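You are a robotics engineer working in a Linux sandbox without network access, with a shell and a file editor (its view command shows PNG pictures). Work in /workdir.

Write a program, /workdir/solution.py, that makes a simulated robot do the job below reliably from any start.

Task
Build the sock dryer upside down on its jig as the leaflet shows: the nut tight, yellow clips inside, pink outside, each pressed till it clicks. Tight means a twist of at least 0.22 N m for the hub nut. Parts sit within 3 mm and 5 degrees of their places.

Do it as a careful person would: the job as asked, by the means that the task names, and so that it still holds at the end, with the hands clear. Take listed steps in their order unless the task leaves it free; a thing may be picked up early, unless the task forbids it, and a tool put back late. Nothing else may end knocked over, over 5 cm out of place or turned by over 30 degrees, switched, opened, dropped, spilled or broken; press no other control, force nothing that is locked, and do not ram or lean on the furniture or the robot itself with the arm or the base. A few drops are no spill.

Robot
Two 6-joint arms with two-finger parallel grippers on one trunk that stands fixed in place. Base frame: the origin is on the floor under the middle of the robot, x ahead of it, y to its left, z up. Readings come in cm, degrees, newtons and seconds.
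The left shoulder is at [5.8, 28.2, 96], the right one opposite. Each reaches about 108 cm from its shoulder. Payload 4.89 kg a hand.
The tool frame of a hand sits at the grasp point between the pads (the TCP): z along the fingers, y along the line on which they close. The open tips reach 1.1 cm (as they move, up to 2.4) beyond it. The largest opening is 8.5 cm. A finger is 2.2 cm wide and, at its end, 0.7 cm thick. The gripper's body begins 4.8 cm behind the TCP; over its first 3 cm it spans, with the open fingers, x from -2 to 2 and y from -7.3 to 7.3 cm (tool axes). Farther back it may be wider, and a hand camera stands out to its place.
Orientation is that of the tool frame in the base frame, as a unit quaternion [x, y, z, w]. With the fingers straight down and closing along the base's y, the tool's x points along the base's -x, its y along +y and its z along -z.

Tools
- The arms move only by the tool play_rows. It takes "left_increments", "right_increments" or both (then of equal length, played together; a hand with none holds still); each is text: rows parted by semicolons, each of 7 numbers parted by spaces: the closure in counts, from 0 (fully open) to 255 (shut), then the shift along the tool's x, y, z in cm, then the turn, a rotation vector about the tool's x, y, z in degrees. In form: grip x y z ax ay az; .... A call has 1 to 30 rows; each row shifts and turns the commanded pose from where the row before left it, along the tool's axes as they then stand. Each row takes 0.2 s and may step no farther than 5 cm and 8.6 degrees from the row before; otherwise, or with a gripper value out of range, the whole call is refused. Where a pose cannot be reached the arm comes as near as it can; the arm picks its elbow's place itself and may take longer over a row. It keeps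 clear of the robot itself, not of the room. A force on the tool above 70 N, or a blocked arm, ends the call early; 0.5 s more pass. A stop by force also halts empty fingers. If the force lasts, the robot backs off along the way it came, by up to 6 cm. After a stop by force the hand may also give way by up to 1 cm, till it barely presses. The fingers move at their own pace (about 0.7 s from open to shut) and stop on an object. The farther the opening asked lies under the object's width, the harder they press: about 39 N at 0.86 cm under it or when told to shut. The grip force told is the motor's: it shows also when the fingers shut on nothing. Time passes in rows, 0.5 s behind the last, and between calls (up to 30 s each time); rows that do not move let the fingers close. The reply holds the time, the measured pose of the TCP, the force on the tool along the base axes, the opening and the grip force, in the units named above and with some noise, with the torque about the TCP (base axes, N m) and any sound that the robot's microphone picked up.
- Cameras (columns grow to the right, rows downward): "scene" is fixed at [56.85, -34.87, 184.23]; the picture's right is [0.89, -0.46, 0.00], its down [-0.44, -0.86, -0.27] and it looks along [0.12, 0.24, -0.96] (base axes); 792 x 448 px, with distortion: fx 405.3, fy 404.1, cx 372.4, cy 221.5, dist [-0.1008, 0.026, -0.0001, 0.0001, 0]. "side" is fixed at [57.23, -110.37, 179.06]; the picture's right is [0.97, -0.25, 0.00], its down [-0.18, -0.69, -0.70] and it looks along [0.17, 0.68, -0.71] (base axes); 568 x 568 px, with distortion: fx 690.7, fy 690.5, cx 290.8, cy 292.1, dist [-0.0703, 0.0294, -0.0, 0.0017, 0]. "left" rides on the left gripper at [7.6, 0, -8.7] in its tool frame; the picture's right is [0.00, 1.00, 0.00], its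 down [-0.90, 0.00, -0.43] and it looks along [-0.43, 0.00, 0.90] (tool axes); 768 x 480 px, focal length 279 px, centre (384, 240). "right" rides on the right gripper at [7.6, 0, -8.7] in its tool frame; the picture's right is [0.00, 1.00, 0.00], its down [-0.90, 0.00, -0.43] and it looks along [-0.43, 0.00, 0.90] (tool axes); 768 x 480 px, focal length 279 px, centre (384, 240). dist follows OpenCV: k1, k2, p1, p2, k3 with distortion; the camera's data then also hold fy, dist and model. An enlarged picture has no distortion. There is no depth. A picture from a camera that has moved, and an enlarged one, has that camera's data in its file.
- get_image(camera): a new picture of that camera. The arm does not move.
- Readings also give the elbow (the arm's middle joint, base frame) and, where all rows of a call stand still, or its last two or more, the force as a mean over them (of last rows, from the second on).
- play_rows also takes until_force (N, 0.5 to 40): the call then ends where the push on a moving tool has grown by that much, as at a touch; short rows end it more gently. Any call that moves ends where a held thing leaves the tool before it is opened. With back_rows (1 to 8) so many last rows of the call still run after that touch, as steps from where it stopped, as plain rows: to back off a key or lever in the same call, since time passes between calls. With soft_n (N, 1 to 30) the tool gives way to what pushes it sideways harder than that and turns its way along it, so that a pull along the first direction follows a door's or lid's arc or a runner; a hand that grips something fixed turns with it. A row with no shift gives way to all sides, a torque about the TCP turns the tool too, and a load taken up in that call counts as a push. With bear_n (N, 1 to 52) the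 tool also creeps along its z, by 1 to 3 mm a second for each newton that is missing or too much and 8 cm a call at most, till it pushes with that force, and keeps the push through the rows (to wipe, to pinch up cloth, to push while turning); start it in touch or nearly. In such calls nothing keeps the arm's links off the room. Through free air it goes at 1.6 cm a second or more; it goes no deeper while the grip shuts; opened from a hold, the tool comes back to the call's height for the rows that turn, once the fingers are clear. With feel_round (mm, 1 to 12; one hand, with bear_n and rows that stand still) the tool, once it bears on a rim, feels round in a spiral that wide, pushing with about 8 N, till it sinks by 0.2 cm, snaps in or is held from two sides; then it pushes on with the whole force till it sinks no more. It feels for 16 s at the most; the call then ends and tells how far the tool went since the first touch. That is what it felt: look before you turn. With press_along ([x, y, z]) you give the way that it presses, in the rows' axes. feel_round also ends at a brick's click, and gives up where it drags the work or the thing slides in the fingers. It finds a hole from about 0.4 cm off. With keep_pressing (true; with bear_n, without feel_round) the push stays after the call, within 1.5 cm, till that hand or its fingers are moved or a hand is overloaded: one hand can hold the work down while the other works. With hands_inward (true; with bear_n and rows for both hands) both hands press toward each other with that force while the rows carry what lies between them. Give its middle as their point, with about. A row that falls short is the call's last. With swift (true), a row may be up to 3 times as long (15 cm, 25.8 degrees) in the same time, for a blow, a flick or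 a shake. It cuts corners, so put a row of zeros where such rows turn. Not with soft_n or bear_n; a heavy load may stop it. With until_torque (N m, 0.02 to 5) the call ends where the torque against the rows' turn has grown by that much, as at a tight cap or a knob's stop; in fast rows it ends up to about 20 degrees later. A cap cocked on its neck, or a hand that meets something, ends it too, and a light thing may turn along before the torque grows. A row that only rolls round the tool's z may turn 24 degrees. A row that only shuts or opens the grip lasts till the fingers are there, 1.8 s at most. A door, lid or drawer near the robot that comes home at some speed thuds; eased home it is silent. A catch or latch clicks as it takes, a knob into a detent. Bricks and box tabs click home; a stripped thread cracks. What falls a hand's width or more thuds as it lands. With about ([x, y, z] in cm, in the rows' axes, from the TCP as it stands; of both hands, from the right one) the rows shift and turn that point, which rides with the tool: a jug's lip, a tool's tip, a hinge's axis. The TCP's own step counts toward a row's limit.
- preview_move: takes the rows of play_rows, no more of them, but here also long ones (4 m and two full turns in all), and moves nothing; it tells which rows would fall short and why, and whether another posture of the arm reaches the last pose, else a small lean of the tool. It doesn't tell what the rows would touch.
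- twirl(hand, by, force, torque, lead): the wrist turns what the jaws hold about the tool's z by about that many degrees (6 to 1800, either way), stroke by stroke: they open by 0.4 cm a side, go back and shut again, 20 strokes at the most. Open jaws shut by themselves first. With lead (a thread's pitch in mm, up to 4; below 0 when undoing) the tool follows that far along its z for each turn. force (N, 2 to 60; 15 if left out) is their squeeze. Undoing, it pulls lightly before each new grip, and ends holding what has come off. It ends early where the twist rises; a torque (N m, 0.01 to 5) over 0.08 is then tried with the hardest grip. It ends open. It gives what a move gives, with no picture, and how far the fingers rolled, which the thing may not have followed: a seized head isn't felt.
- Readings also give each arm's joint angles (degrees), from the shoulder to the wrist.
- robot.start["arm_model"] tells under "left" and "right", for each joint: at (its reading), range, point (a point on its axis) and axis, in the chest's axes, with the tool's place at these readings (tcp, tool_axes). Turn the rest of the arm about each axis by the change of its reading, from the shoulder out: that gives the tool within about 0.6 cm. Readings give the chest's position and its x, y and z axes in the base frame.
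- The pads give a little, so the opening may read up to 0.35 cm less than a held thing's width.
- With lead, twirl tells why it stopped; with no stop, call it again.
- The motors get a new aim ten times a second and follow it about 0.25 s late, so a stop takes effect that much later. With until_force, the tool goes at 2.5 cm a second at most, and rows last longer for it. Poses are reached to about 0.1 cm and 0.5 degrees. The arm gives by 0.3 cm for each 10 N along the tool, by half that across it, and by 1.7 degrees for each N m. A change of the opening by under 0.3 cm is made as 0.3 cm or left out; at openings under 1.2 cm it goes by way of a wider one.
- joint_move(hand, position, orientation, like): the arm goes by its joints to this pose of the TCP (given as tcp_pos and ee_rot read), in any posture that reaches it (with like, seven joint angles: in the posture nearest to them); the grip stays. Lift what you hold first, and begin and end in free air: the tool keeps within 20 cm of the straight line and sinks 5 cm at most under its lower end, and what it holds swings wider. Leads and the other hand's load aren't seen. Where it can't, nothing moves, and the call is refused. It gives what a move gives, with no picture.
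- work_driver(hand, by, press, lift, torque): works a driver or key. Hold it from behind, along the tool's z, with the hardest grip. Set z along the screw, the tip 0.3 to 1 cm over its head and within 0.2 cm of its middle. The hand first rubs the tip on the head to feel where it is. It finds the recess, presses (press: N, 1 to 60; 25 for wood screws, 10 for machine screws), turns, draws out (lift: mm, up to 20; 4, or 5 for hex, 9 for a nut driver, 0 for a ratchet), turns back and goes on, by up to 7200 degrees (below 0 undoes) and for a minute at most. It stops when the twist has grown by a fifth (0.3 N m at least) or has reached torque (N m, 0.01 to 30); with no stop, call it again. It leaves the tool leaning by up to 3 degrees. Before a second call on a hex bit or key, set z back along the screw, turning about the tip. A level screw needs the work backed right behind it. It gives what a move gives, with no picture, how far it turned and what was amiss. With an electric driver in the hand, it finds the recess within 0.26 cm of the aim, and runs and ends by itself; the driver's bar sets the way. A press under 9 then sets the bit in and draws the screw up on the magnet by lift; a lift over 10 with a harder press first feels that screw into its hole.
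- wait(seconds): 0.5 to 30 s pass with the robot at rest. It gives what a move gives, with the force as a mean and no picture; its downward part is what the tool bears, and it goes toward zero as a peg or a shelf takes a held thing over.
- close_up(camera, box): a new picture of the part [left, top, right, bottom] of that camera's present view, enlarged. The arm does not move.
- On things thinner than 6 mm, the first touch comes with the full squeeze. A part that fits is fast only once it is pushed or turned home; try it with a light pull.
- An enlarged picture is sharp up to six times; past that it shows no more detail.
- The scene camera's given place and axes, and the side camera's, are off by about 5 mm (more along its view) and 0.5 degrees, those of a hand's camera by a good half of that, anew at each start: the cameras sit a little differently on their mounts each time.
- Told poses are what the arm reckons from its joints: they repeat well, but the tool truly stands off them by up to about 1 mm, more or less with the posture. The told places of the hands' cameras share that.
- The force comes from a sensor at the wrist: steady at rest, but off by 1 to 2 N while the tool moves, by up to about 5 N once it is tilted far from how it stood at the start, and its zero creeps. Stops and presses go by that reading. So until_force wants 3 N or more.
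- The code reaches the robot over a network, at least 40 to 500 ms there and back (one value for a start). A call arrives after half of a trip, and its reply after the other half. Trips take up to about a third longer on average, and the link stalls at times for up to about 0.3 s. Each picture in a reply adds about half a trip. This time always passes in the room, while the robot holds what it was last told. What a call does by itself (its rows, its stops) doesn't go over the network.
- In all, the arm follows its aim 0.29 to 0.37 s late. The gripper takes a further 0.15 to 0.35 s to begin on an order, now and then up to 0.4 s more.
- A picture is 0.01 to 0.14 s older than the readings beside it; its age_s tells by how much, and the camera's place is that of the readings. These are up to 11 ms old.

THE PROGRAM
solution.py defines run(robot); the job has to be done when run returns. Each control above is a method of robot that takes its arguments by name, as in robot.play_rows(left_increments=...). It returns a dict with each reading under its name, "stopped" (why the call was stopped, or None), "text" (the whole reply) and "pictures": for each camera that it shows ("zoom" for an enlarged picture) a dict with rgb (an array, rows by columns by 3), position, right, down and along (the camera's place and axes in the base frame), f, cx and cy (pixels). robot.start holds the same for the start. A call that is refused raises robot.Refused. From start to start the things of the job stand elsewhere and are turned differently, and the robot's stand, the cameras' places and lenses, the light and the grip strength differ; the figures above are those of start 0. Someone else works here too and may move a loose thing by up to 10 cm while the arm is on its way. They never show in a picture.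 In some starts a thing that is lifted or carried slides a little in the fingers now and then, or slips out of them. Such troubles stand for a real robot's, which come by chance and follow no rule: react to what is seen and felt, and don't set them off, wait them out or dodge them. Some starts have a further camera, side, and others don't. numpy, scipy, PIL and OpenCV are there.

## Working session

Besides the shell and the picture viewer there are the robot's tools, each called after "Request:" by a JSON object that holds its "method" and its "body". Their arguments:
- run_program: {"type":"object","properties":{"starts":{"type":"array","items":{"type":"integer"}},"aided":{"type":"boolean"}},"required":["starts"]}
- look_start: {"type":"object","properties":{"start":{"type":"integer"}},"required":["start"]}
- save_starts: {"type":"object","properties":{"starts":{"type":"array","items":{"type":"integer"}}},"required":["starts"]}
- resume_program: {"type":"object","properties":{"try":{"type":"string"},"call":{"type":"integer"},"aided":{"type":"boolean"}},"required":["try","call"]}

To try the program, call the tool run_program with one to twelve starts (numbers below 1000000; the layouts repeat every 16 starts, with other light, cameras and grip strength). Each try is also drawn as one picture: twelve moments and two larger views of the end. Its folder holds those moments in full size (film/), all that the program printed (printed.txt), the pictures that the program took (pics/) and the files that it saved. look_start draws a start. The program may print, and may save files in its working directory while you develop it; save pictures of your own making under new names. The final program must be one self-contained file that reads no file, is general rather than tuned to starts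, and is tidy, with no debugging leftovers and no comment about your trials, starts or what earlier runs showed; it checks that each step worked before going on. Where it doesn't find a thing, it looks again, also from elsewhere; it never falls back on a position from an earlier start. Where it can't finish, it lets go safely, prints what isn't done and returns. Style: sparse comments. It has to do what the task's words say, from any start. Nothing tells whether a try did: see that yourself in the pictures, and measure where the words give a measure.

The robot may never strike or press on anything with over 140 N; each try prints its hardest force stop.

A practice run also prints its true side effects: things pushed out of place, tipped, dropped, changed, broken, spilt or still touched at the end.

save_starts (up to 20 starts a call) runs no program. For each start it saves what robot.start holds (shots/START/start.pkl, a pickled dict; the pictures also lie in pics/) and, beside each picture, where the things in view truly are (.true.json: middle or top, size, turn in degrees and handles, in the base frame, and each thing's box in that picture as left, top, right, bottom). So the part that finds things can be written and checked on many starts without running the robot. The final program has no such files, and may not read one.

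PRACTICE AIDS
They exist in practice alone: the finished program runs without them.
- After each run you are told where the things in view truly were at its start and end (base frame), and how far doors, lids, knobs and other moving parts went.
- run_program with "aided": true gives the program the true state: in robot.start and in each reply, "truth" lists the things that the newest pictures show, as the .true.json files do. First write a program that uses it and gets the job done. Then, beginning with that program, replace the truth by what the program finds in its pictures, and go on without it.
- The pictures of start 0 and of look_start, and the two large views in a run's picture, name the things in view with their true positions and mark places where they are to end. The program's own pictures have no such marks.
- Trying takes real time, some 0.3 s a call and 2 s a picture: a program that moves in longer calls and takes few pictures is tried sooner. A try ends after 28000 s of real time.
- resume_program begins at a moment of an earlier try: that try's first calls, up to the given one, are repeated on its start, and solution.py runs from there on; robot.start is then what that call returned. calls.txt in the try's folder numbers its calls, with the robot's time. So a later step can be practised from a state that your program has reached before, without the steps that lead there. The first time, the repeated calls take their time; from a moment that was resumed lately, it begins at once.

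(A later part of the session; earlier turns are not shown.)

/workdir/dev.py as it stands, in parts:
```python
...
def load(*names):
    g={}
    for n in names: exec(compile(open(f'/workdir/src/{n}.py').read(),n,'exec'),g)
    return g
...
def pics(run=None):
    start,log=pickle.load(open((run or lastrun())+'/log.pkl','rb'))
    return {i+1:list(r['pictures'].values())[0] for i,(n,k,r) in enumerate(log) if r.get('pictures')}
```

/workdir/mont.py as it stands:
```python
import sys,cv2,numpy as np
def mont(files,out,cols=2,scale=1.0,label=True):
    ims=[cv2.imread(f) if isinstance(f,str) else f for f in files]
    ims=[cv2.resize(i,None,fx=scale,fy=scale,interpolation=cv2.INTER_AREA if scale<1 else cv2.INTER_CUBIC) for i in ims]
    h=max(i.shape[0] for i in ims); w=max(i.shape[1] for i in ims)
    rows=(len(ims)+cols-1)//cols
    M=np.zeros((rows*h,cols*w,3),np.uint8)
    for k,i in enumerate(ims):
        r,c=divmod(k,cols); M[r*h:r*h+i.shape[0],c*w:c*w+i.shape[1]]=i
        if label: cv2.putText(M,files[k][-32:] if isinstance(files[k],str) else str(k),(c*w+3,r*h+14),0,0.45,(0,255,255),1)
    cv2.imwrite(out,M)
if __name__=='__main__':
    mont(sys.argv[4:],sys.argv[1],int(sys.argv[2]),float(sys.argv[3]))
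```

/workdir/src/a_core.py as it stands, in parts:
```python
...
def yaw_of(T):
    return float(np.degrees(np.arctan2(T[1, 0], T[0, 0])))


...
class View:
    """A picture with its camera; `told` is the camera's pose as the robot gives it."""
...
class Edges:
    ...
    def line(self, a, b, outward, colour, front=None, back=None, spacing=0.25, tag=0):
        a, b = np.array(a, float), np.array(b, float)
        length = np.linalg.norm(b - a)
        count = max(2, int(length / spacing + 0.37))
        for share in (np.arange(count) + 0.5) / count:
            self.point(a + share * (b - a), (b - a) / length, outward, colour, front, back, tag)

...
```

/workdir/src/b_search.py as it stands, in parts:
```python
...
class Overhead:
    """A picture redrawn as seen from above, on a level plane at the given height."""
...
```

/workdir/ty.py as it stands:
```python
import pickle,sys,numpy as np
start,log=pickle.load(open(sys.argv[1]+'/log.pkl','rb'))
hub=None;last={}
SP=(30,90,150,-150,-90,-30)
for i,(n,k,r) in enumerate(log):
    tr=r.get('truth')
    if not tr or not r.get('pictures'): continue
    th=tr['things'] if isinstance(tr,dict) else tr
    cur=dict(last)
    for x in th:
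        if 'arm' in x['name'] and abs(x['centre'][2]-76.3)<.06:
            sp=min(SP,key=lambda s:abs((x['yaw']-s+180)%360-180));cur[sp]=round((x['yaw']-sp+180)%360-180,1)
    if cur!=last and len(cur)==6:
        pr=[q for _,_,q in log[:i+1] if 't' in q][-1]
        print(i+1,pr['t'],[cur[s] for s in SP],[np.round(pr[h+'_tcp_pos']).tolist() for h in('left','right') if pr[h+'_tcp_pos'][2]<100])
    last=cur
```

```bash
cd /workdir; awk '/checkpoint 57/,/checkpoint 145/' runs/018_start0/log.txt | grep -v "close_up\|get_image" | awk '/^held/,/checkpoint/' | sed 's/the force on the tool changed by as much as was asked; the commanded pose now lies//' | cut -c1-330;  awk '/checkpoint 200/,/checkpoint 246/' runs/018_start0/log.txt | grep -v "close_up\|get_image" | awk '/^held/,/checkpoint/' | sed 's/the force on the tool changed by as much as was asked; the commanded pose now lies//' | cut -c1-330
```

```text
held yellow [-0.056 -0.001 -0.039 -0.012  0.043  0.04 ] 0.761 113 T:est-true [ 0.   -0.02 -0.04] yaw -0.1 tilt 0.5/1
base [-0.242 -0.014 -0.027  0.032  0.006  0.459] [0.75, 0.0, 0.0] 186
   #68 play_ l t 894.0 [77.67, 17.01, 80.95] F [3.9, -0.1, 0.4] M [0.01, 0.37, -0.01] w 1.63 38.7  
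   #69 play_ l t 895.3 [77.67, 16.99, 80.62] F [4.1, -0.3, 0.8] M [0.01, 0.43, 0.0] w 1.63 38.2  
off [ 0.035 -0.028  1.228]
   #70 play_ l t 897.8 [77.67, 17.0, 79.37] F [3.5, 0.1, 6.2] M [0.03, 0.31, -0.03] w 1.63 39.0 {'until_force': 6} 
off [ 0.069  0.003 -0.005]
   #71 play_ l t 899.9 [77.67, 17.0, 79.37] F [4.0, 0.0, 0.6] M [0.01, 0.37, -0.02] w 2.79 0.2  
   #72 play_ l t 901.8 [77.66, 16.99, 83.86] F [3.7, 0.1, -0.2] M [0.02, 0.26, -0.04] w 2.79 0.0  
measure yellow [-0.009 -0.003 -0.006 -0.002  0.311 -0.423] 0.856 118 T:est-true [-0.02  0.   -0.03] yaw -0.2 tilt 0.3/0
checkpoint 73
held yellow [ 0.041 -0.008  0.002 -0.211  0.433 -0.079] 0.964 28 T:est-true [-0.18  0.04 -0.04] yaw 0.0 tilt 0.3/1
base [ 0.014 -0.041  0.     0.     0.001  0.607] [0.87, 0.0, 0.96] 166
   #85 play_ l t 925.2 [70.24, -13.61, 83.28] F [-1.2, -2.2, 0.8] M [0.35, -0.14, -0.02] w 1.2 39.0  
   #86 play_ l t 926.5 [70.11, -13.69, 82.98] F [-1.2, -2.2, 0.3] M [0.36, -0.14, -0.04] w 1.2 38.2  
off [-0.028 -0.029  1.228]
   #87 play_ l t 928.3 [70.19, -13.64, 82.59] F [-0.8, -1.5, 0.8] M [0.34, -0.27, -0.01] w 1.2 39.1 {'until_force': 6} ["stopped in row 5 (left hand):  on the row's line, as far along as the tool got"]
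off [ 0.039 -0.019  0.837]
   #88 play_ l t 930.1 [70.22, -13.62, 82.56] F [-0.7, -1.8, 1.2] M [0.33, -0.21, 0.0] w 1.2 38.9 {'until_force': 10} ["stopped in row 5 (left hand):  on the row's line, as far along as the tool got"]
off [0.068 0.001 0.807]
   #89 play_ l t 931.8 [70.18, -13.63, 82.56] F [-0.6, -2.2, 1.0] M [0.36, -0.24, -0.02] w 1.2 39.3 {'until_force': 10} ["stopped in row 5 (left hand):  on the row's line, as far along as the tool got"]
off [ 0.065 -0.011  0.808]
   #90 play_ l t 933.1 [70.18, -13.69, 82.59] F [0.0, -0.8, 1.5] M [0.4, -0.31, -0.02] w 1.2 38.7  
   #91 play_ l t 937.4 [70.31, -13.55, 81.85] F [-1.8, -2.4, 1.9] M [0.36, -0.18, -0.03] w 1.2 39.2 {'bear_n': 8, 'feel_round': 4, 'press_along': [0.183, 0.003, 0.983]} ['the left tool went since the first touch: [0.15, 0.16, -0.76]', 'stopped in row 2 (left hand): it sank and bears again, or is held from two sides; the commande
off [0.079 0.013 0.097]
   #92 play_ l t 938.8 [70.33, -13.55, 81.82] F [-3.7, -1.2, 12.2] M [0.43, -0.08, -0.03] w 1.2 38.7  
   #93 play_ l t 940.0 [70.34, -13.54, 81.73] F [-5.2, -0.5, 16.0] M [0.5, -0.1, 0.0] w 1.2 38.6  ['heard: snap']
pressed [-4.   1.7 15.7] 0.12 heard: snap
   #94 play_ l t 941.3 [70.3, -13.51, 81.74] F [-0.3, -2.9, 3.0] M [0.38, -0.3, -0.04] w 1.2 38.8  
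   #95 play_ l t 943.2 [70.24, -13.49, 81.65] F [-1.1, -2.2, 0.5] M [0.35, -0.15, -0.04] w 2.75 0.2  
   #96 play_ l t 945.1 [70.24, -13.48, 86.5] F [-1.1, -2.3, 0.0] M [0.36, -0.13, -0.03] w 2.75 0.0  
measure yellow [-0.031  0.043  0.008 -0.231  0.369  0.146] 0.959 74 T:est-true [-0.13 -0.04  0.01] yaw 0.5 tilt 0.4/0
checkpoint 97
held pink [-0.058  0.006 -0.029 -0.097 -0.483 -0.008] 1.0 29 T:est-true [11.25 18.65  3.46] yaw 60.1 tilt 0.5/0
base [-0.046 -0.009  0.002  0.     0.     0.337] [1.0, 0.0, 0.79] 106
   #110 play_ r t 972.7 [91.05, -16.25, 83.25] F [0.2, 0.1, 1.5] M [0.01, 0.05, -0.02] w 1.2 38.6  
   #111 play_ r t 974.0 [91.02, -16.26, 82.92] F [0.2, 0.1, 1.4] M [0.01, 0.06, -0.01] w 1.2 38.6  
off [-0.008  0.025  1.206]
   #112 play_ r t 975.8 [91.05, -16.29, 82.6] F [0.3, 0.4, 1.9] M [-0.01, 0.09, -0.02] w 1.2 39.4 {'until_force': 6} ["stopped in row 6 (right hand):  on the row's line, as far along as the tool got"]
off [ 0.022 -0.005  0.886]
   #113 play_ r t 977.6 [91.03, -16.27, 82.57] F [0.3, -0.2, 1.3] M [0.04, 0.05, -0.03] w 1.2 39.2 {'until_force': 10} ["stopped in row 6 (right hand):  on the row's line, as far along as the tool got"]
off [ 0.005 -0.021  0.856]
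   #114 play_ r t 980.2 [91.0, -16.27, 81.86] F [0.5, 0.3, 2.0] M [0.01, 0.06, -0.02] w 1.2 38.7 {'until_force': 10} ["stopped in row 9 (right hand):  on the row's line, as far along as the tool got"]
off [ 0.    -0.016  0.147]
   #115 play_ r t 981.5 [91.0, -16.26, 81.84] F [-1.7, -0.3, 11.2] M [-0.02, 0.15, -0.02] w 1.2 39.0  
   #116 play_ r t 982.8 [91.01, -16.26, 81.83] F [-2.0, 0.8, 21.2] M [0.05, 0.23, -0.01] w 1.2 38.7  
   #117 play_ r t 984.1 [91.03, -16.25, 81.82] F [-3.3, 0.4, 26.2] M [-0.01, 0.28, -0.01] w 1.2 39.0  
   #118 play_ r t 985.4 [91.03, -16.24, 81.76] F [-2.7, -0.6, 29.5] M [0.01, 0.25, -0.01] w 1.2 38.3  ['heard: snap']
pressed [-2.9 -0.7 28.1] 0.1 heard: snap
   #119 play_ r t 986.8 [91.0, -16.27, 81.77] F [2.0, 0.4, 6.0] M [0.09, -0.11, -0.03] w 1.2 38.8  
   #120 play_ r t 989.3 [90.98, -16.28, 81.77] F [0.2, 0.3, 1.1] M [-0.02, 0.05, -0.02] w 2.75 0.1  
   #121 play_ r t 991.2 [90.84, -16.31, 86.24] F [0.3, 0.2, 1.2] M [-0.01, 0.07, -0.02] w 2.75 0.1  
measure pink [-0.008  0.022  0.01  -0.159  0.003 -0.153] 1.0 77 T:est-true [11.1  18.72  1.42] yaw 60.0 tilt 0.2/0
checkpoint 122
held pink [-0.042  0.006 -0.038 -0.183 -0.38  -0.059] 1.0 30 T:est-true [0.12 0.08 0.04] yaw -0.1 tilt 0.5/0
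base [-0.062 -0.039  0.001  0.     0.001 -0.731] [1.0, 0.0, 0.94] 112
   #133 play_ r t 1010.2 [91.01, -1.63, 83.27] F [0.3, 0.3, 1.0] M [-0.04, 0.05, -0.01] w 1.2 38.5  
   #134 play_ r t 1011.5 [91.0, -1.64, 82.97] F [0.4, -0.1, 1.2] M [0.0, 0.05, 0.0] w 1.2 39.3  
off [-0.049  0.015  1.244]
   #135 play_ r t 1013.5 [91.05, -1.65, 82.63] F [-0.2, 0.4, 2.0] M [-0.03, 0.03, -0.01] w 1.2 38.9 {'until_force': 6} ["stopped in row 6 (right hand):  on the row's line, as far along as the tool got"]
off [-0.01   0.002  0.904]
   #136 play_ r t 1015.2 [91.03, -1.64, 82.6] F [0.0, 0.5, 2.0] M [-0.01, 0.02, -0.01] w 1.2 38.9 {'until_force': 10} ["stopped in row 5 (right hand):  on the row's line, as far along as the tool got"]
off [-0.022  0.026  0.874]
   #137 play_ r t 1017.0 [91.04, -1.65, 82.52] F [0.3, 0.4, 1.3] M [-0.05, 0.05, -0.02] w 1.2 38.8 {'until_force': 10} ["stopped in row 5 (right hand):  on the row's line, as far along as the tool got"]
off [-0.02   0.002  0.794]
   #138 play_ r t 1018.3 [91.02, -1.65, 82.58] F [0.4, 0.1, 1.5] M [-0.03, 0.05, -0.01] w 1.2 39.0  
   #139 play_ r t 1021.0 [91.05, -1.67, 81.88] F [0.5, -0.4, 2.4] M [0.03, 0.07, 0.01] w 1.2 38.2 {'bear_n': 8, 'feel_round': 4, 'press_along': [0.181, 0.003, 0.984]} ['the right tool went since the first touch: [0.03, 0.0, -0.69]', 'stopped in row 2 (right hand): it sank and bears again, or is held from two sides; the commanded
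off [-0.021 -0.021  0.154]
   #140 play_ r t 1022.3 [91.05, -1.65, 81.86] F [-1.0, -0.8, 10.5] M [-0.03, 0.18, 0.0] w 1.2 39.1  
   #141 play_ r t 1023.6 [91.04, -1.61, 81.77] F [-3.3, -1.9, 18.9] M [-0.03, 0.25, -0.01] w 1.2 38.8  ['heard: snap']
pressed [-3.7 -1.8 17.7] 0.11 heard: snap
   #142 play_ r t 1024.9 [91.04, -1.62, 81.77] F [1.5, 1.0, 6.5] M [0.12, 0.03, 0.0] w 1.2 39.1  
   #143 play_ r t 1027.2 [91.03, -1.62, 81.77] F [0.6, -0.3, 1.4] M [0.03, 0.09, 0.01] w 2.75 0.1  
   #144 play_ r t 1029.1 [90.99, -1.73, 86.3] F [0.3, -0.1, 1.1] M [0.0, 0.05, -0.03] w 2.75 0.0  
measure pink [ 0.014 -0.033  0.011 -0.019 -0.127 -0.148] 1.0 77 T:est-true [0.11 0.04 0.02] yaw -0.2 tilt 0.1/0
checkpoint 145
held pink [-0.098 -0.01  -0.038  0.026 -0.757 -0.032] 0.862 29 T:est-true [0.08 0.01 0.04] yaw 0.1 tilt 0.8/0
base [-0.028  0.079  0.001  0.     0.    -0.201] [0.8, 0.0, 0.82] 99
   #211 play_ r t 1140.8 [78.19, -23.77, 83.28] F [-0.2, 0.1, 1.7] M [0.02, -0.04, -0.01] w 1.2 38.9  
   #212 play_ r t 1142.1 [78.32, -23.74, 82.98] F [0.0, 0.0, 1.6] M [0.04, -0.01, -0.01] w 1.2 38.5  
off [ 0.004 -0.026  1.229]
   #213 play_ r t 1143.8 [78.32, -23.7, 82.7] F [-0.3, 0.1, 2.0] M [0.05, -0.03, 0.0] w 1.2 38.8 {'until_force': 6} ["stopped in row 5 (right hand):  on the row's line, as far along as the tool got"]
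off [0.004 0.014 0.949]
   #214 play_ r t 1145.5 [78.31, -23.7, 82.68] F [-0.3, 0.1, 2.1] M [0.03, -0.02, 0.0] w 1.2 38.7 {'until_force': 10} ["stopped in row 5 (right hand):  on the row's line, as far along as the tool got"]
off [-0.006  0.014  0.929]
   #215 play_ r t 1147.1 [78.31, -23.69, 82.66] F [-0.6, 0.2, 2.0] M [0.03, -0.06, 0.0] w 1.2 38.4 {'until_force': 10} ["stopped in row 5 (right hand):  on the row's line, as far along as the tool got"]
off [-0.006  0.024  0.909]
   #216 play_ r t 1148.4 [78.32, -23.7, 82.67] F [-0.5, 0.1, 1.7] M [0.01, -0.07, 0.0] w 1.2 39.0  
   #217 play_ r t 1152.3 [78.2, -23.66, 81.78] F [0.2, 0.0, 2.9] M [0.02, -0.01, -0.01] w 1.2 38.8 {'bear_n': 8, 'feel_round': 4, 'press_along': [0.173, -0.002, 0.985]} ['the right tool went since the first touch: [-0.12, 0.03, -0.87]', 'heard: snap', 'stopped in row 2 (right hand): it sank and bears again, or is held from two s
off [-0.116  0.038  0.029]
pressed [0.2 0.  1.3] 0.0 heard: snap
   #218 play_ r t 1153.6 [78.2, -23.66, 81.78] F [0.1, 0.2, 1.8] M [-0.01, -0.02, -0.01] w 1.2 38.6  
   #219 play_ r t 1155.3 [78.2, -23.67, 81.79] F [-0.1, -0.1, 1.9] M [0.07, -0.02, -0.01] w 2.75 0.0  
   #220 play_ r t 1157.2 [78.23, -23.68, 86.65] F [-0.1, -0.1, 1.3] M [0.04, -0.03, -0.03] w 2.75 0.0  
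measure pink [-0.019  0.094  0.003  0.027  0.106 -0.038] 0.808 78 T:est-true [0.08 0.06 0.01] yaw -0.5 tilt 0.1/0
checkpoint 221
held pink [-0.062 -0.01  -0.027 -0.029 -0.929 -0.041] 1.0 29 T:est-true [-12.63   7.38   2.09] yaw -59.5 tilt 1.2/0
base [-0.106 -0.01  -0.001  0.     0.003 -1.034] [0.98, 0.0, 1.0] 97
   #233 play_ r t 1181.6 [65.38, -16.19, 83.25] F [0.0, -0.1, 1.4] M [0.03, -0.05, 0.01] w 1.2 38.3  
   #234 play_ r t 1182.9 [65.57, -16.06, 82.99] F [-0.5, 0.0, 1.5] M [0.02, -0.11, 0.0] w 1.2 38.7  
off [0.02  0.043 1.245]
   #235 play_ r t 1184.6 [65.55, -16.08, 82.68] F [-0.4, 0.1, 2.7] M [0.01, -0.07, 0.01] w 1.2 38.3 {'until_force': 6} ["stopped in row 5 (right hand):  on the row's line, as far along as the tool got"]
off [-0.008  0.009  0.935]
   #236 play_ r t 1186.2 [65.54, -16.08, 82.67] F [-1.0, -0.4, 3.1] M [0.04, -0.03, 0.0] w 1.2 39.2 {'until_force': 10} ["stopped in row 4 (right hand):  on the row's line, as far along as the tool got"]
off [-0.018  0.009  0.925]
   #237 play_ r t 1187.8 [65.54, -16.08, 82.66] F [-1.2, -0.3, 3.1] M [0.0, -0.07, 0.01] w 1.2 38.5 {'until_force': 10} ["stopped in row 4 (right hand):  on the row's line, as far along as the tool got"]
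off [-0.018  0.009  0.915]
   #238 play_ r t 1189.1 [65.53, -16.09, 82.78] F [-0.4, 0.1, 1.8] M [0.0, -0.11, 0.0] w 1.2 39.0  
   #239 play_ r t 1193.5 [65.51, -16.19, 81.92] F [0.1, 0.3, 3.0] M [-0.03, -0.04, 0.01] w 1.2 38.8 {'bear_n': 8, 'feel_round': 4, 'press_along': [0.175, 0.001, 0.985]} ['the right tool went since the first touch: [-0.06, -0.13, -0.75]', 'stopped in row 2 (right hand): it sank and bears again, or is held from two sides; the comm
off [-0.04  -0.087  0.175]
   #240 play_ r t 1194.8 [65.54, -16.18, 81.9] F [-3.3, -1.2, 16.0] M [-0.06, 0.11, 0.0] w 1.2 38.6  
   #241 play_ r t 1196.1 [65.56, -16.17, 81.88] F [-5.3, -1.6, 22.9] M [-0.1, 0.15, 0.01] w 1.2 38.7  
   #242 play_ r t 1197.5 [65.53, -16.18, 81.77] F [-3.1, -1.3, 26.9] M [-0.05, 0.19, 0.01] w 1.2 39.0  ['heard: snap']
pressed [-2.6 -1.3 25.4] 0.15 heard: snap
   #243 play_ r t 1198.7 [65.42, -16.2, 81.81] F [2.0, 1.2, 0.0] M [0.01, -0.07, -0.02] w 1.2 38.7  
   #244 play_ r t 1200.5 [65.4, -16.24, 81.93] F [-0.2, 0.0, 1.5] M [0.03, -0.07, 0.0] w 2.75 0.1  
   #245 play_ r t 1202.4 [65.41, -16.25, 86.72] F [-0.3, -0.2, 1.1] M [0.04, -0.08, -0.02] w 2.75 0.0  
measure pink [-0.001 -0.115  0.01   0.051  0.101  0.124] 1.0 81 T:est-true [-12.73   7.46   0.01] yaw -60.6 tilt 0.1/0
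checkpoint 246
```

```bash
cd /workdir; grep -h -B3 -A1 "feel_round" runs/01[2-8]*/log.txt | sed 's/the force on the tool changed by as much as was asked; the commanded pose now lies//; s/on the row.s line, as far along as the tool got//' | grep "^off\|feel_round" | awk '/feel_round/{sub(/F \[.*press_along.: \[[^]]*\]\}/,""); print; next} {print}' | cut -c1-260
```

```text
off [-0.02   0.038  1.336]
off [0.11  0.008 1.066]
   #37 play_ r t 75.0 [72.78, -12.2, 78.13]  ['the right tool went since the first touch: [-0.12, -0.14, -1.01]', 'stopped in row 2 (right hand): it sank and bears again, or is held from two sides; the commanded pose is now the measured one']
off [-0.088 -0.154 -0.048]
off [ 0.03  -0.107  1.395]
off [0.08  0.003 1.125]
   #58 play_ r t 115.3 [83.79, -5.8, 78.18]  ['the right tool went since the first touch: [-0.05, 0.05, -1.07]', 'stopped in row 2 (right hand): it sank and bears again, or is held from two sides; the commanded pose is now the measured one']
off [0.045 0.034 0.018]
off [ 0.026 -0.012  1.372]
off [0.019 0.002 1.087]
   #86 play_ r t 162.9 [78.35, -15.21, 78.19]  ['the right tool went since the first touch: [-0.02, 0.0, -0.98]', 'stopped in row 2 (right hand): it sank and bears again, or is held from two sides; the commanded pose is now the measured one']
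off [-0.012 -0.041  0.088]
off [0.041 0.03  1.384]
off [0.065 0.    1.114]
   #107 play_ l t 213.4 [78.12, -2.64, 78.11]  ['the left tool went since the first touch: [-0.11, 0.1, -0.02]']
off [0.038 0.079 0.019]
off [0.003 0.031 1.424]
off [-0.067 -0.049  1.094]
   #146 play_ l t 274.8 [83.23, -12.4, 78.77]  ['the left tool went since the first touch: [0.09, 0.05, -0.93]', 'stopped in row 2 (left hand): it sank and bears again, or is held from two sides; the commanded pose is now the measured one']
off [ 0.091 -0.074  0.028]
off [-0.068  0.003  1.321]
off [-0.031  0.067  1.144]
   #37 play_ r t 88.5 [83.21, -5.28, 78.01]  ['the right tool went since the first touch: [0.0, -0.02, -0.04]']
off [ 0.239 -0.011  0.103]
off [-0.012  0.025  1.433]
off [0.007 0.032 1.195]
   #113 play_ r t 280.4 [76.68, 4.73, 78.17]  ['the right tool went since the first touch: [-0.05, -0.24, -1.08]', 'stopped in row 2 (right hand): it sank and bears again, or is held from two sides; the commanded pose is now the measured one']
off [-0.042 -0.159  0.082]
off [ 0.066 -0.078  1.373]
off [0.046 0.052 1.033]
   #75 play_ r t 121.8 [88.06, -6.86, 78.31]  ['the right tool went since the first touch: [-0.13, -0.29, -1.07]', 'stopped in row 2 (right hand): it sank and bears again, or is held from two sides; the commanded pose is now the measured one']
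off [ 0.004 -0.193 -0.05 ]
off [ 0.028 -0.099  1.434]
off [0.082 0.031 1.052]
   #97 play_ l t 158.6 [83.24, 2.3, 78.22]  ['the left tool went since the first touch: [-0.07, 0.02, -0.98]', 'stopped in row 2 (left hand): it sank and bears again, or is held from two sides; the commanded pose is now the measured one']
off [-0.054  0.055  0.032]
off [0.083 0.049 1.346]
off [0.051 0.039 0.36 ]
   #37 play_ r t 100.4 [77.91, -17.09, 78.05]  ['the right tool went since the first touch: [0.17, 0.06, -0.09]']
off [ 0.214  0.187 -0.026]
off [-0.042  0.091  1.438]
off [-0.026  0.045  1.173]
   #65 play_ r t 157.0 [83.17, -20.32, 78.11]  ['the right tool went since the first touch: [0.01, -0.07, -1.08]', 'stopped in row 2 (right hand): it sank and bears again, or is held from two sides; the commanded pose is now the measured one']
off [-0.003 -0.008  0.065]
off [-0.071 -0.001  1.381]
off [-0.053 -0.007  1.035]
   #85 play_ r t 198.4 [87.79, -11.16, 78.47]  ['the right tool went since the first touch: [0.16, 0.04, -1.03]', 'stopped in row 2 (right hand): it sank and bears again, or is held from two sides; the commanded pose is now the measured one']
off [ 0.338  0.072 -0.198]
off [ 0.067 -0.011  1.34 ]
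off [-0.003 -0.037  1.022]
   #106 play_ l t 258.6 [82.96, -5.58, 78.13]  ['the left tool went since the first touch: [-0.49, 0.13, -0.02]']
off [-0.098  0.123 -0.024]
off [-0.043 -0.022  1.409]
off [ 0.024 -0.029  0.542]
   #145 play_ l t 341.8 [89.94, -17.48, 78.62]  ['the left tool went since the first touch: [0.05, -0.09, -0.22]']
off [ 0.049 -0.285 -0.269]
off [-0.045 -0.015  1.297]
off [ 0.015 -0.023  0.982]
   #37 play_ r t 73.4 [72.8, -12.13, 78.16]  ['the right tool went since the first touch: [-0.02, 0.01, -0.96]', 'stopped in row 2 (right hand): it sank and bears again, or is held from two sides; the commanded pose is now the measured one']
off [-0.052 -0.048 -0.037]
off [-0.01   0.017  1.373]
off [ 0.02  -0.023  1.093]
   #96 play_ l t 185.4 [78.16, -2.77, 78.16]  ['the left tool went since the first touch: [-0.01, -0.06, -0.02]']
off [ 0.137 -0.109  0.056]
off [0.004 0.02  1.208]
off [0.002 0.043 0.799]
   #241 play_ r t 583.2 [86.39, -13.6, 81.94]  ['the right tool went since the first touch: [0.01, 0.02, -0.71]', 'stopped in row 2 (right hand): it sank and bears again, or is held from two sides; the commanded pose is now the measured one']
off [-0.005  0.014  0.099]
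off [ 0.037 -0.022  1.239]
off [0.077 0.018 0.659]
   #262 play_ l t 635.0 [85.98, -4.56, 81.83]  ['the left tool went since the first touch: [-0.03, -0.21, 0.0]']
off [ 0.093 -0.091  0.001]
off [-0.029 -0.009  1.248]
off [0.056 0.039 0.798]
   #281 play_ l t 680.8 [78.46, -0.04, 81.89]  ['the left tool went since the first touch: [0.26, -0.14, 0.0]']
off [ 0.34  -0.034  0.088]
off [-0.026 -0.027  1.281]
off [0.037 0.052 0.82 ]
   #302 play_ l t 718.6 [78.29, -18.25, 81.95]  ['the left tool went since the first touch: [-0.03, 0.08, -0.75]', 'stopped in row 2 (left hand): it sank and bears again, or is held from two sides; the commanded pose is now the measured one']
off [-0.049  0.053  0.09 ]
off [-0.018  0.029  1.267]
off [ 0.017 -0.019  0.847]
   #324 play_ l t 753.8 [70.36, -4.65, 81.97]  ['the left tool went since the first touch: [0.01, 0.05, -0.72]', 'stopped in row 2 (left hand): it sank and bears again, or is held from two sides; the commanded pose is now the measured one']
off [0.051 0.05  0.117]
off [-0.035  0.004  1.148]
off [-0.083  0.022  0.968]
   #253 play_ l t 662.9 [85.08, 12.0, 80.35]  ['the left tool went since the first touch: [-0.04, 0.01, -0.96]', 'stopped in row 2 (left hand): it sank and bears again, or is held from two sides; the commanded pose is now the measured one']
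off [-0.127 -0.012  0.018]
off [0.013 0.08  1.234]
off [-0.063  0.006  0.774]
   #292 play_ l t 748.7 [83.28, -5.08, 81.86]  ['the left tool went since the first touch: [0.12, 0.01, -0.7]', 'stopped in row 2 (left hand): it sank and bears again, or is held from two sides; the commanded pose is now the measured one']
off [0.075 0.024 0.094]
off [-0.039 -0.014  1.25 ]
off [-0.039 -0.024  0.8  ]
   #315 play_ l t 792.2 [75.47, -18.6, 81.96]  ['the left tool went since the first touch: [0.01, -0.1, -0.72]', 'stopped in row 2 (left hand): it sank and bears again, or is held from two sides; the commanded pose is now the measured one']
off [-0.014 -0.119  0.12 ]
off [0.011 0.027 1.239]
off [0.033 0.06  0.829]
   #400 play_ r t 958.3 [82.73, -28.36, 81.84]  ['the right tool went since the first touch: [-0.09, 0.34, 0.03]', 'stopped in row 2 (right hand): it sank and bears again, or is held from two sides; the commanded pose is now the measured one']
off [-0.085  0.257  0.16 ]
off [0.077 0.083 1.269]
off [0.073 0.049 0.829]
   #439 play_ r t 1040.2 [70.54, -20.67, 81.95]  ['the right tool went since the first touch: [0.14, 0.49, 0.04]', 'stopped in row 2 (right hand): it sank and bears again, or is held from two sides; the commanded pose is now the measured one']
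off [0.08  0.455 0.131]
off [0.025 0.018 1.287]
off [ 0.045 -0.002  0.907]
   #458 play_ r t 1075.1 [70.33, -6.84, 81.9]  ['the right tool went since the first touch: [-0.01, -0.1, -0.76]', 'stopped in row 2 (right hand): it sank and bears again, or is held from two sides; the commanded pose is now the measured one']
off [ 0.01  -0.078  0.157]
off [ 0.065 -0.011  0.808]
   #91 play_ l t 937.4 [70.31, -13.55, 81.85]  ['the left tool went since the first touch: [0.15, 0.16, -0.76]', 'stopped in row 2 (left hand): it sank and bears again, or is held from two sides; the commanded pose is now the measured one']
off [0.079 0.013 0.097]
off [-0.02   0.002  0.794]
   #139 play_ r t 1021.0 [91.05, -1.67, 81.88]  ['the right tool went since the first touch: [0.03, 0.0, -0.69]', 'stopped in row 2 (right hand): it sank and bears again, or is held from two sides; the commanded pose is now the measured one']
off [-0.021 -0.021  0.154]
off [0.022 0.028 0.888]
   #193 play_ r t 1112.3 [79.06, 5.73, 81.95]  ['the right tool went since the first touch: [0.03, 0.01, -0.73]', 'stopped in row 2 (right hand): it sank and bears again, or is held from two sides; the commanded pose is now the measured one']
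off [0.06  0.029 0.148]
off [-0.006  0.024  0.909]
   #217 play_ r t 1152.3 [78.2, -23.66, 81.78]  ['the right tool went since the first touch: [-0.12, 0.03, -0.87]', 'heard: snap', 'stopped in row 2 (right hand): it sank and bears again, or is held from two sides; the commanded pose is now the measured one']
off [-0.116  0.038  0.029]
off [-0.018  0.009  0.915]
   #239 play_ r t 1193.5 [65.51, -16.19, 81.92]  ['the right tool went since the first touch: [-0.06, -0.13, -0.75]', 'stopped in row 2 (right hand): it sank and bears again, or is held from two sides; the commanded pose is now the measured one']
off [-0.04  -0.087  0.175]
off [-0.048 -0.006  1.131]
   #304 play_ r t 1321.3 [78.0, -35.05, 81.26]  ['the right tool went since the first touch: [0.38, -0.11, -0.2]', 'stopped in row 2 (right hand): the held thing left the tool; the commanded pose is now the measured one']
off [-0.009 -0.008  0.898]
   #333 play_ r t 1371.3 [65.39, -1.78, 81.95]  ['the right tool went since the first touch: [-0.04, -0.04, -0.74]', 'stopped in row 2 (right hand): it sank and bears again, or is held from two sides; the commanded pose is now the measured one']
off [-0.046 -0.047  0.128]
```

```bash
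cd /workdir; grep -n -B4 -A2 "left the tool" runs/*/log.txt | grep -v "close_up\|get_image" | cut -c1-260; python3 ty.py runs/017_start0
```

```text
runs/012_start1/log.txt-401-   #134 play_ l t 323.1 [72.03, 22.43, 76.56] F [-0.5, -0.3, 0.1] M [0.05, -0.08, 0.03] w 1.4 44.7  
runs/012_start1/log.txt-402-   #135 play_ l t 324.4 [72.02, 22.42, 78.03] F [-0.3, -0.6, -0.9] M [0.09, -0.05, 0.0] w 1.4 45.0  
runs/012_start1/log.txt-404-held arm [ 0.018 -0.027  0.022  0.061  0.154 -0.085] 0.991 110 T:est-true [ 0.02 -0.    0.  ] yaw 0.3 tilt 0.1/0
runs/012_start1/log.txt:405:   #137 play_ l t 327.1 [80.07, 11.51, 80.71] F [-0.7, -0.4, -0.4] M [0.05, -0.1, -0.01] w 0.0 36.3  ['stopped in row 8 (left hand): the held thing left the tool; the commanded pose is now the measured one']
runs/012_start1/log.txt:406:TROUBLE the left hand was stopped on its way (stopped in row 8 (left hand): the held thing left the tool; the commanded pose is now the measured one)
--
runs/015_start0/log.txt-29-   #26 play_ l t 123.4 [78.12, -9.06, 79.78] F [-0.4, 0.3, 3.4] M [0.11, 0.21, -0.03] w 5.21 0.9 {'until_force': 5} 
runs/015_start0/log.txt-30-   #27 play_ l t 125.3 [78.18, -9.09, 80.39] F [-1.9, -0.4, 12.2] M [0.07, 0.1, 0.0] w 0.0 28.6  
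runs/015_start0/log.txt-31-   #28 play_ l t 126.4 [78.2, -9.08, 80.39] F [-1.3, -1.4, 12.1] M [0.02, 0.09, 0.09] w 0.0 28.5  
runs/015_start0/log.txt-32-yaw -94.458
runs/015_start0/log.txt:33:   #29 play_ l t 128.0 [78.2, -9.09, 80.39] F [0.0, -0.3, 1.4] M [0.05, 0.04, 0.0] w 0.0 29.2  ['stopped in row 1 (left hand): the held thing left the tool; the commanded pose is now the measured one']
runs/015_start0/log.txt-34-yaw -97.218
runs/015_start0/log.txt:35:   #30 play_ l t 128.9 [78.21, -9.09, 80.41] F [0.5, -0.4, 0.9] M [0.04, 0.06, 0.01] w 0.0 28.3  ['stopped in row 1 (left hand): the held thing left the tool; the commanded pose is now the measured one']
runs/015_start0/log.txt-36-yaw -99.494
runs/015_start0/log.txt-37-   #31 play_ l t 130.0 [78.21, -9.09, 80.44] F [0.1, -0.1, 0.4] M [-0.02, 0.02, -0.02] w 0.0 28.2  
--
runs/017_start0/log.txt-525-measure yellow [ 0.048 -0.023  0.012 -0.082 -0.267 -0.159] 1.0 76 T:est-true [-0.14  0.02  0.01] yaw 0.1 tilt 1.0/0
runs/017_start0/log.txt-526-   #338 play_ l t 775.4 [85.48, 27.95, 80.36] F [1.3, -0.8, 0.7] M [0.17, -0.04, 0.01] w 1.2 39.1  
runs/017_start0/log.txt-527-   #339 play_ l t 776.6 [85.49, 27.93, 81.86] F [-0.6, -1.0, 0.0] M [0.19, -0.05, -0.04] w 1.2 38.9  
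runs/017_start0/log.txt:528:   #340 play_ l t 779.7 [81.61, 17.53, 88.75] F [-0.4, -1.1, 0.7] M [0.16, -0.02, -0.02] w 0.0 31.4  ['stopped in row 11 (left hand): the held thing left the tool; the commanded pose is now the measured one']
runs/017_start0/log.txt-529-TROUBLE the left hand was stopped on its way
runs/017_start0/log.txt-530-   #341 wait r t 780.9 [39.92, -37.92, 103.99] F [0.1, -0.3, 1.0] M [0.04, 0.0, -0.01] w 2.75 0.1 {'seconds': 0.5} 
--
runs/018_start0/log.txt-225-measure pink [-0.008 -0.026  0.005 -0.372  0.005  0.069] 0.987 77 T:est-true [0.09 0.08 0.02] yaw -0.0 tilt 0.2/0
runs/018_start0/log.txt-226-   #151 play_ r t 1039.7 [80.09, -40.38, 80.37] F [-0.1, 0.2, 1.5] M [-0.03, -0.04, 0.01] w 1.2 38.8  
runs/018_start0/log.txt-227-   #152 play_ r t 1040.9 [80.08, -40.36, 81.87] F [0.1, 0.1, 1.3] M [-0.03, 0.0, -0.02] w 1.2 38.5  
runs/018_start0/log.txt:228:   #153 play_ r t 1043.6 [79.41, -22.97, 91.75] F [0.3, 0.3, 1.1] M [-0.03, 0.0, 0.01] w 0.0 31.4  ['heard: thud', 'stopped in row 9 (right hand): the held thing left the tool; the commanded pose is now the measured one']
runs/018_start0/log.txt-229-TROUBLE the right hand was stopped on its way
runs/018_start0/log.txt-230-   #154 wait r t 1044.8 [79.4, -22.99, 91.75] F [0.2, 0.0, 1.1] M [-0.01, -0.02, 0.01] w 0.0 31.3 {'seconds': 0.5} 
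--
runs/018_start0/log.txt-447-off [-0.065  0.035  1.218]
runs/018_start0/log.txt-448-   #302 play_ r t 1310.0 [77.55, -34.88, 82.5] F [1.0, -0.5, 1.1] M [0.05, 0.1, 0.03] w 1.12 38.3 {'until_force': 6} ["stopped in row 4 (right hand): the force on the tool changed by as much as was asked; the commanded pose now lies
runs/018_start0/log.txt-449-off [-0.048 -0.006  1.131]
runs/018_start0/log.txt-450-   #303 play_ r t 1311.3 [77.64, -34.92, 82.48] F [0.7, -0.6, 0.5] M [0.05, 0.15, 0.02] w 1.12 38.8  
runs/018_start0/log.txt:451:   #304 play_ r t 1321.3 [78.0, -35.05, 81.26] F [0.8, -0.3, 0.6] M [0.04, 0.17, -0.02] w 0.0 30.1 {'bear_n': 8, 'feel_round': 4, 'press_along': [0.865, 0.016, 0.501]} ['the right tool went since the first touch: [0.38, -0.11, -0.2]
runs/018_start0/log.txt-452-TROUBLE the pink clip slipped out
runs/018_start0/log.txt-453-   #305 wait r t 1322.5 [78.01, -35.04, 81.29] F [0.8, -0.4, 0.7] M [0.05, 0.17, -0.01] w 0.0 30.0 {'seconds': 0.5} 
137 250.7 [0.0, 2.0, 0.0, 0.0, 1.0, 0.0] [[73.0, -6.0, 81.0]]
171 333.8 [1.0, 3.0, 0.0, 0.0, 0.0, 1.0] [[78.0, -9.0, 83.0]]
178 393.5 [1.0, 3.0, 1.0, 0.0, 0.0, 1.0] [[78.0, -9.0, 83.0]]
185 452.5 [1.0, 3.0, 0.0, 0.0, 0.0, 1.0] [[78.0, -9.0, 83.0]]
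197 508.7 [1.0, 3.0, 0.0, -1.0, -1.0, 1.0] [[81.0, -8.0, 93.0]]
206 523.2 [1.0, -1.0, 0.0, -1.0, -1.0, 1.0] [[78.0, 3.0, 81.0]]
213 533.0 [1.0, 0.0, 0.0, 0.0, 0.0, 2.0] [[78.0, 3.0, 81.0]]
227 557.6 [1.0, -1.0, 0.0, -1.0, -1.0, 0.0] [[89.0, -15.0, 81.0]]
247 590.9 [1.0, 0.0, 0.0, 0.0, 0.0, 0.0] [[86.0, -14.0, 86.0]]
267 641.6 [0.0, 0.0, 0.0, 0.0, 0.0, 0.0] [[86.0, -5.0, 86.0]]
287 688.2 [1.0, -2.0, 2.0, 1.0, 1.0, 1.0] [[78.0, -0.0, 86.0]]
310 729.2 [0.0, -3.0, 1.0, 0.0, 0.0, 1.0] [[78.0, -18.0, 86.0]]
332 764.3 [1.0, -2.0, 1.0, 0.0, 0.0, 1.0] [[70.0, -5.0, 87.0]]
```

```bash
cd /workdir; cat > hk.py <<'F'
from dev import *
from mont import mont
G=load('a_core','b_parts','b_search');globals().update(G)
P=pics('runs/017_start9')
st=pickle.load(open('runs/017_start9/state_20.pkl','rb'))
ims=[]
for k,h in ((5,0),(7,0),(9,0),(11,0),(14,1),(16,1),(18,1),(20,1)):
    H=st['hands'][h];v=View(P[k],H['correction'])
    Overhead.CELL=0.025
    o=Overhead(v,74+1.25,middle=H['jig'][:2,3]+(8,0),half=(6,5))
    im=np.ascontiguousarray(o.rgb[::-1,::-1,::-1].astype('u1'))
    for x in range(0,480,40): cv2.line(im,(0,x),(8,x),(0,255,0))
    cv2.line(im,(200,0),(200,480),(0,0,255))
    ims.append(im);print(H['jig'][:3,3],yaw_of(H['jig']))
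mont(ims,'v/a.png',4,1.0,label=False)
F
python3 hk.py
```

```text
[ 83.36296664 -13.97651546  73.9954146 ] 0.2150047033275468
[ 83.36296664 -13.97651546  73.9954146 ] 0.2150047033275468
[ 83.36296664 -13.97651546  73.9954146 ] 0.2150047033275468
[ 83.36296664 -13.97651546  73.9954146 ] 0.2150047033275468
[ 83.18708186 -14.00838192  73.9954282 ] 0.06996413015958655
[ 83.18708186 -14.00838192  73.9954282 ] 0.06996413015958655
[ 83.18708186 -14.00838192  73.9954282 ] 0.06996413015958655
[ 83.18708186 -14.00838192  73.9954282 ] 0.06996413015958655
```

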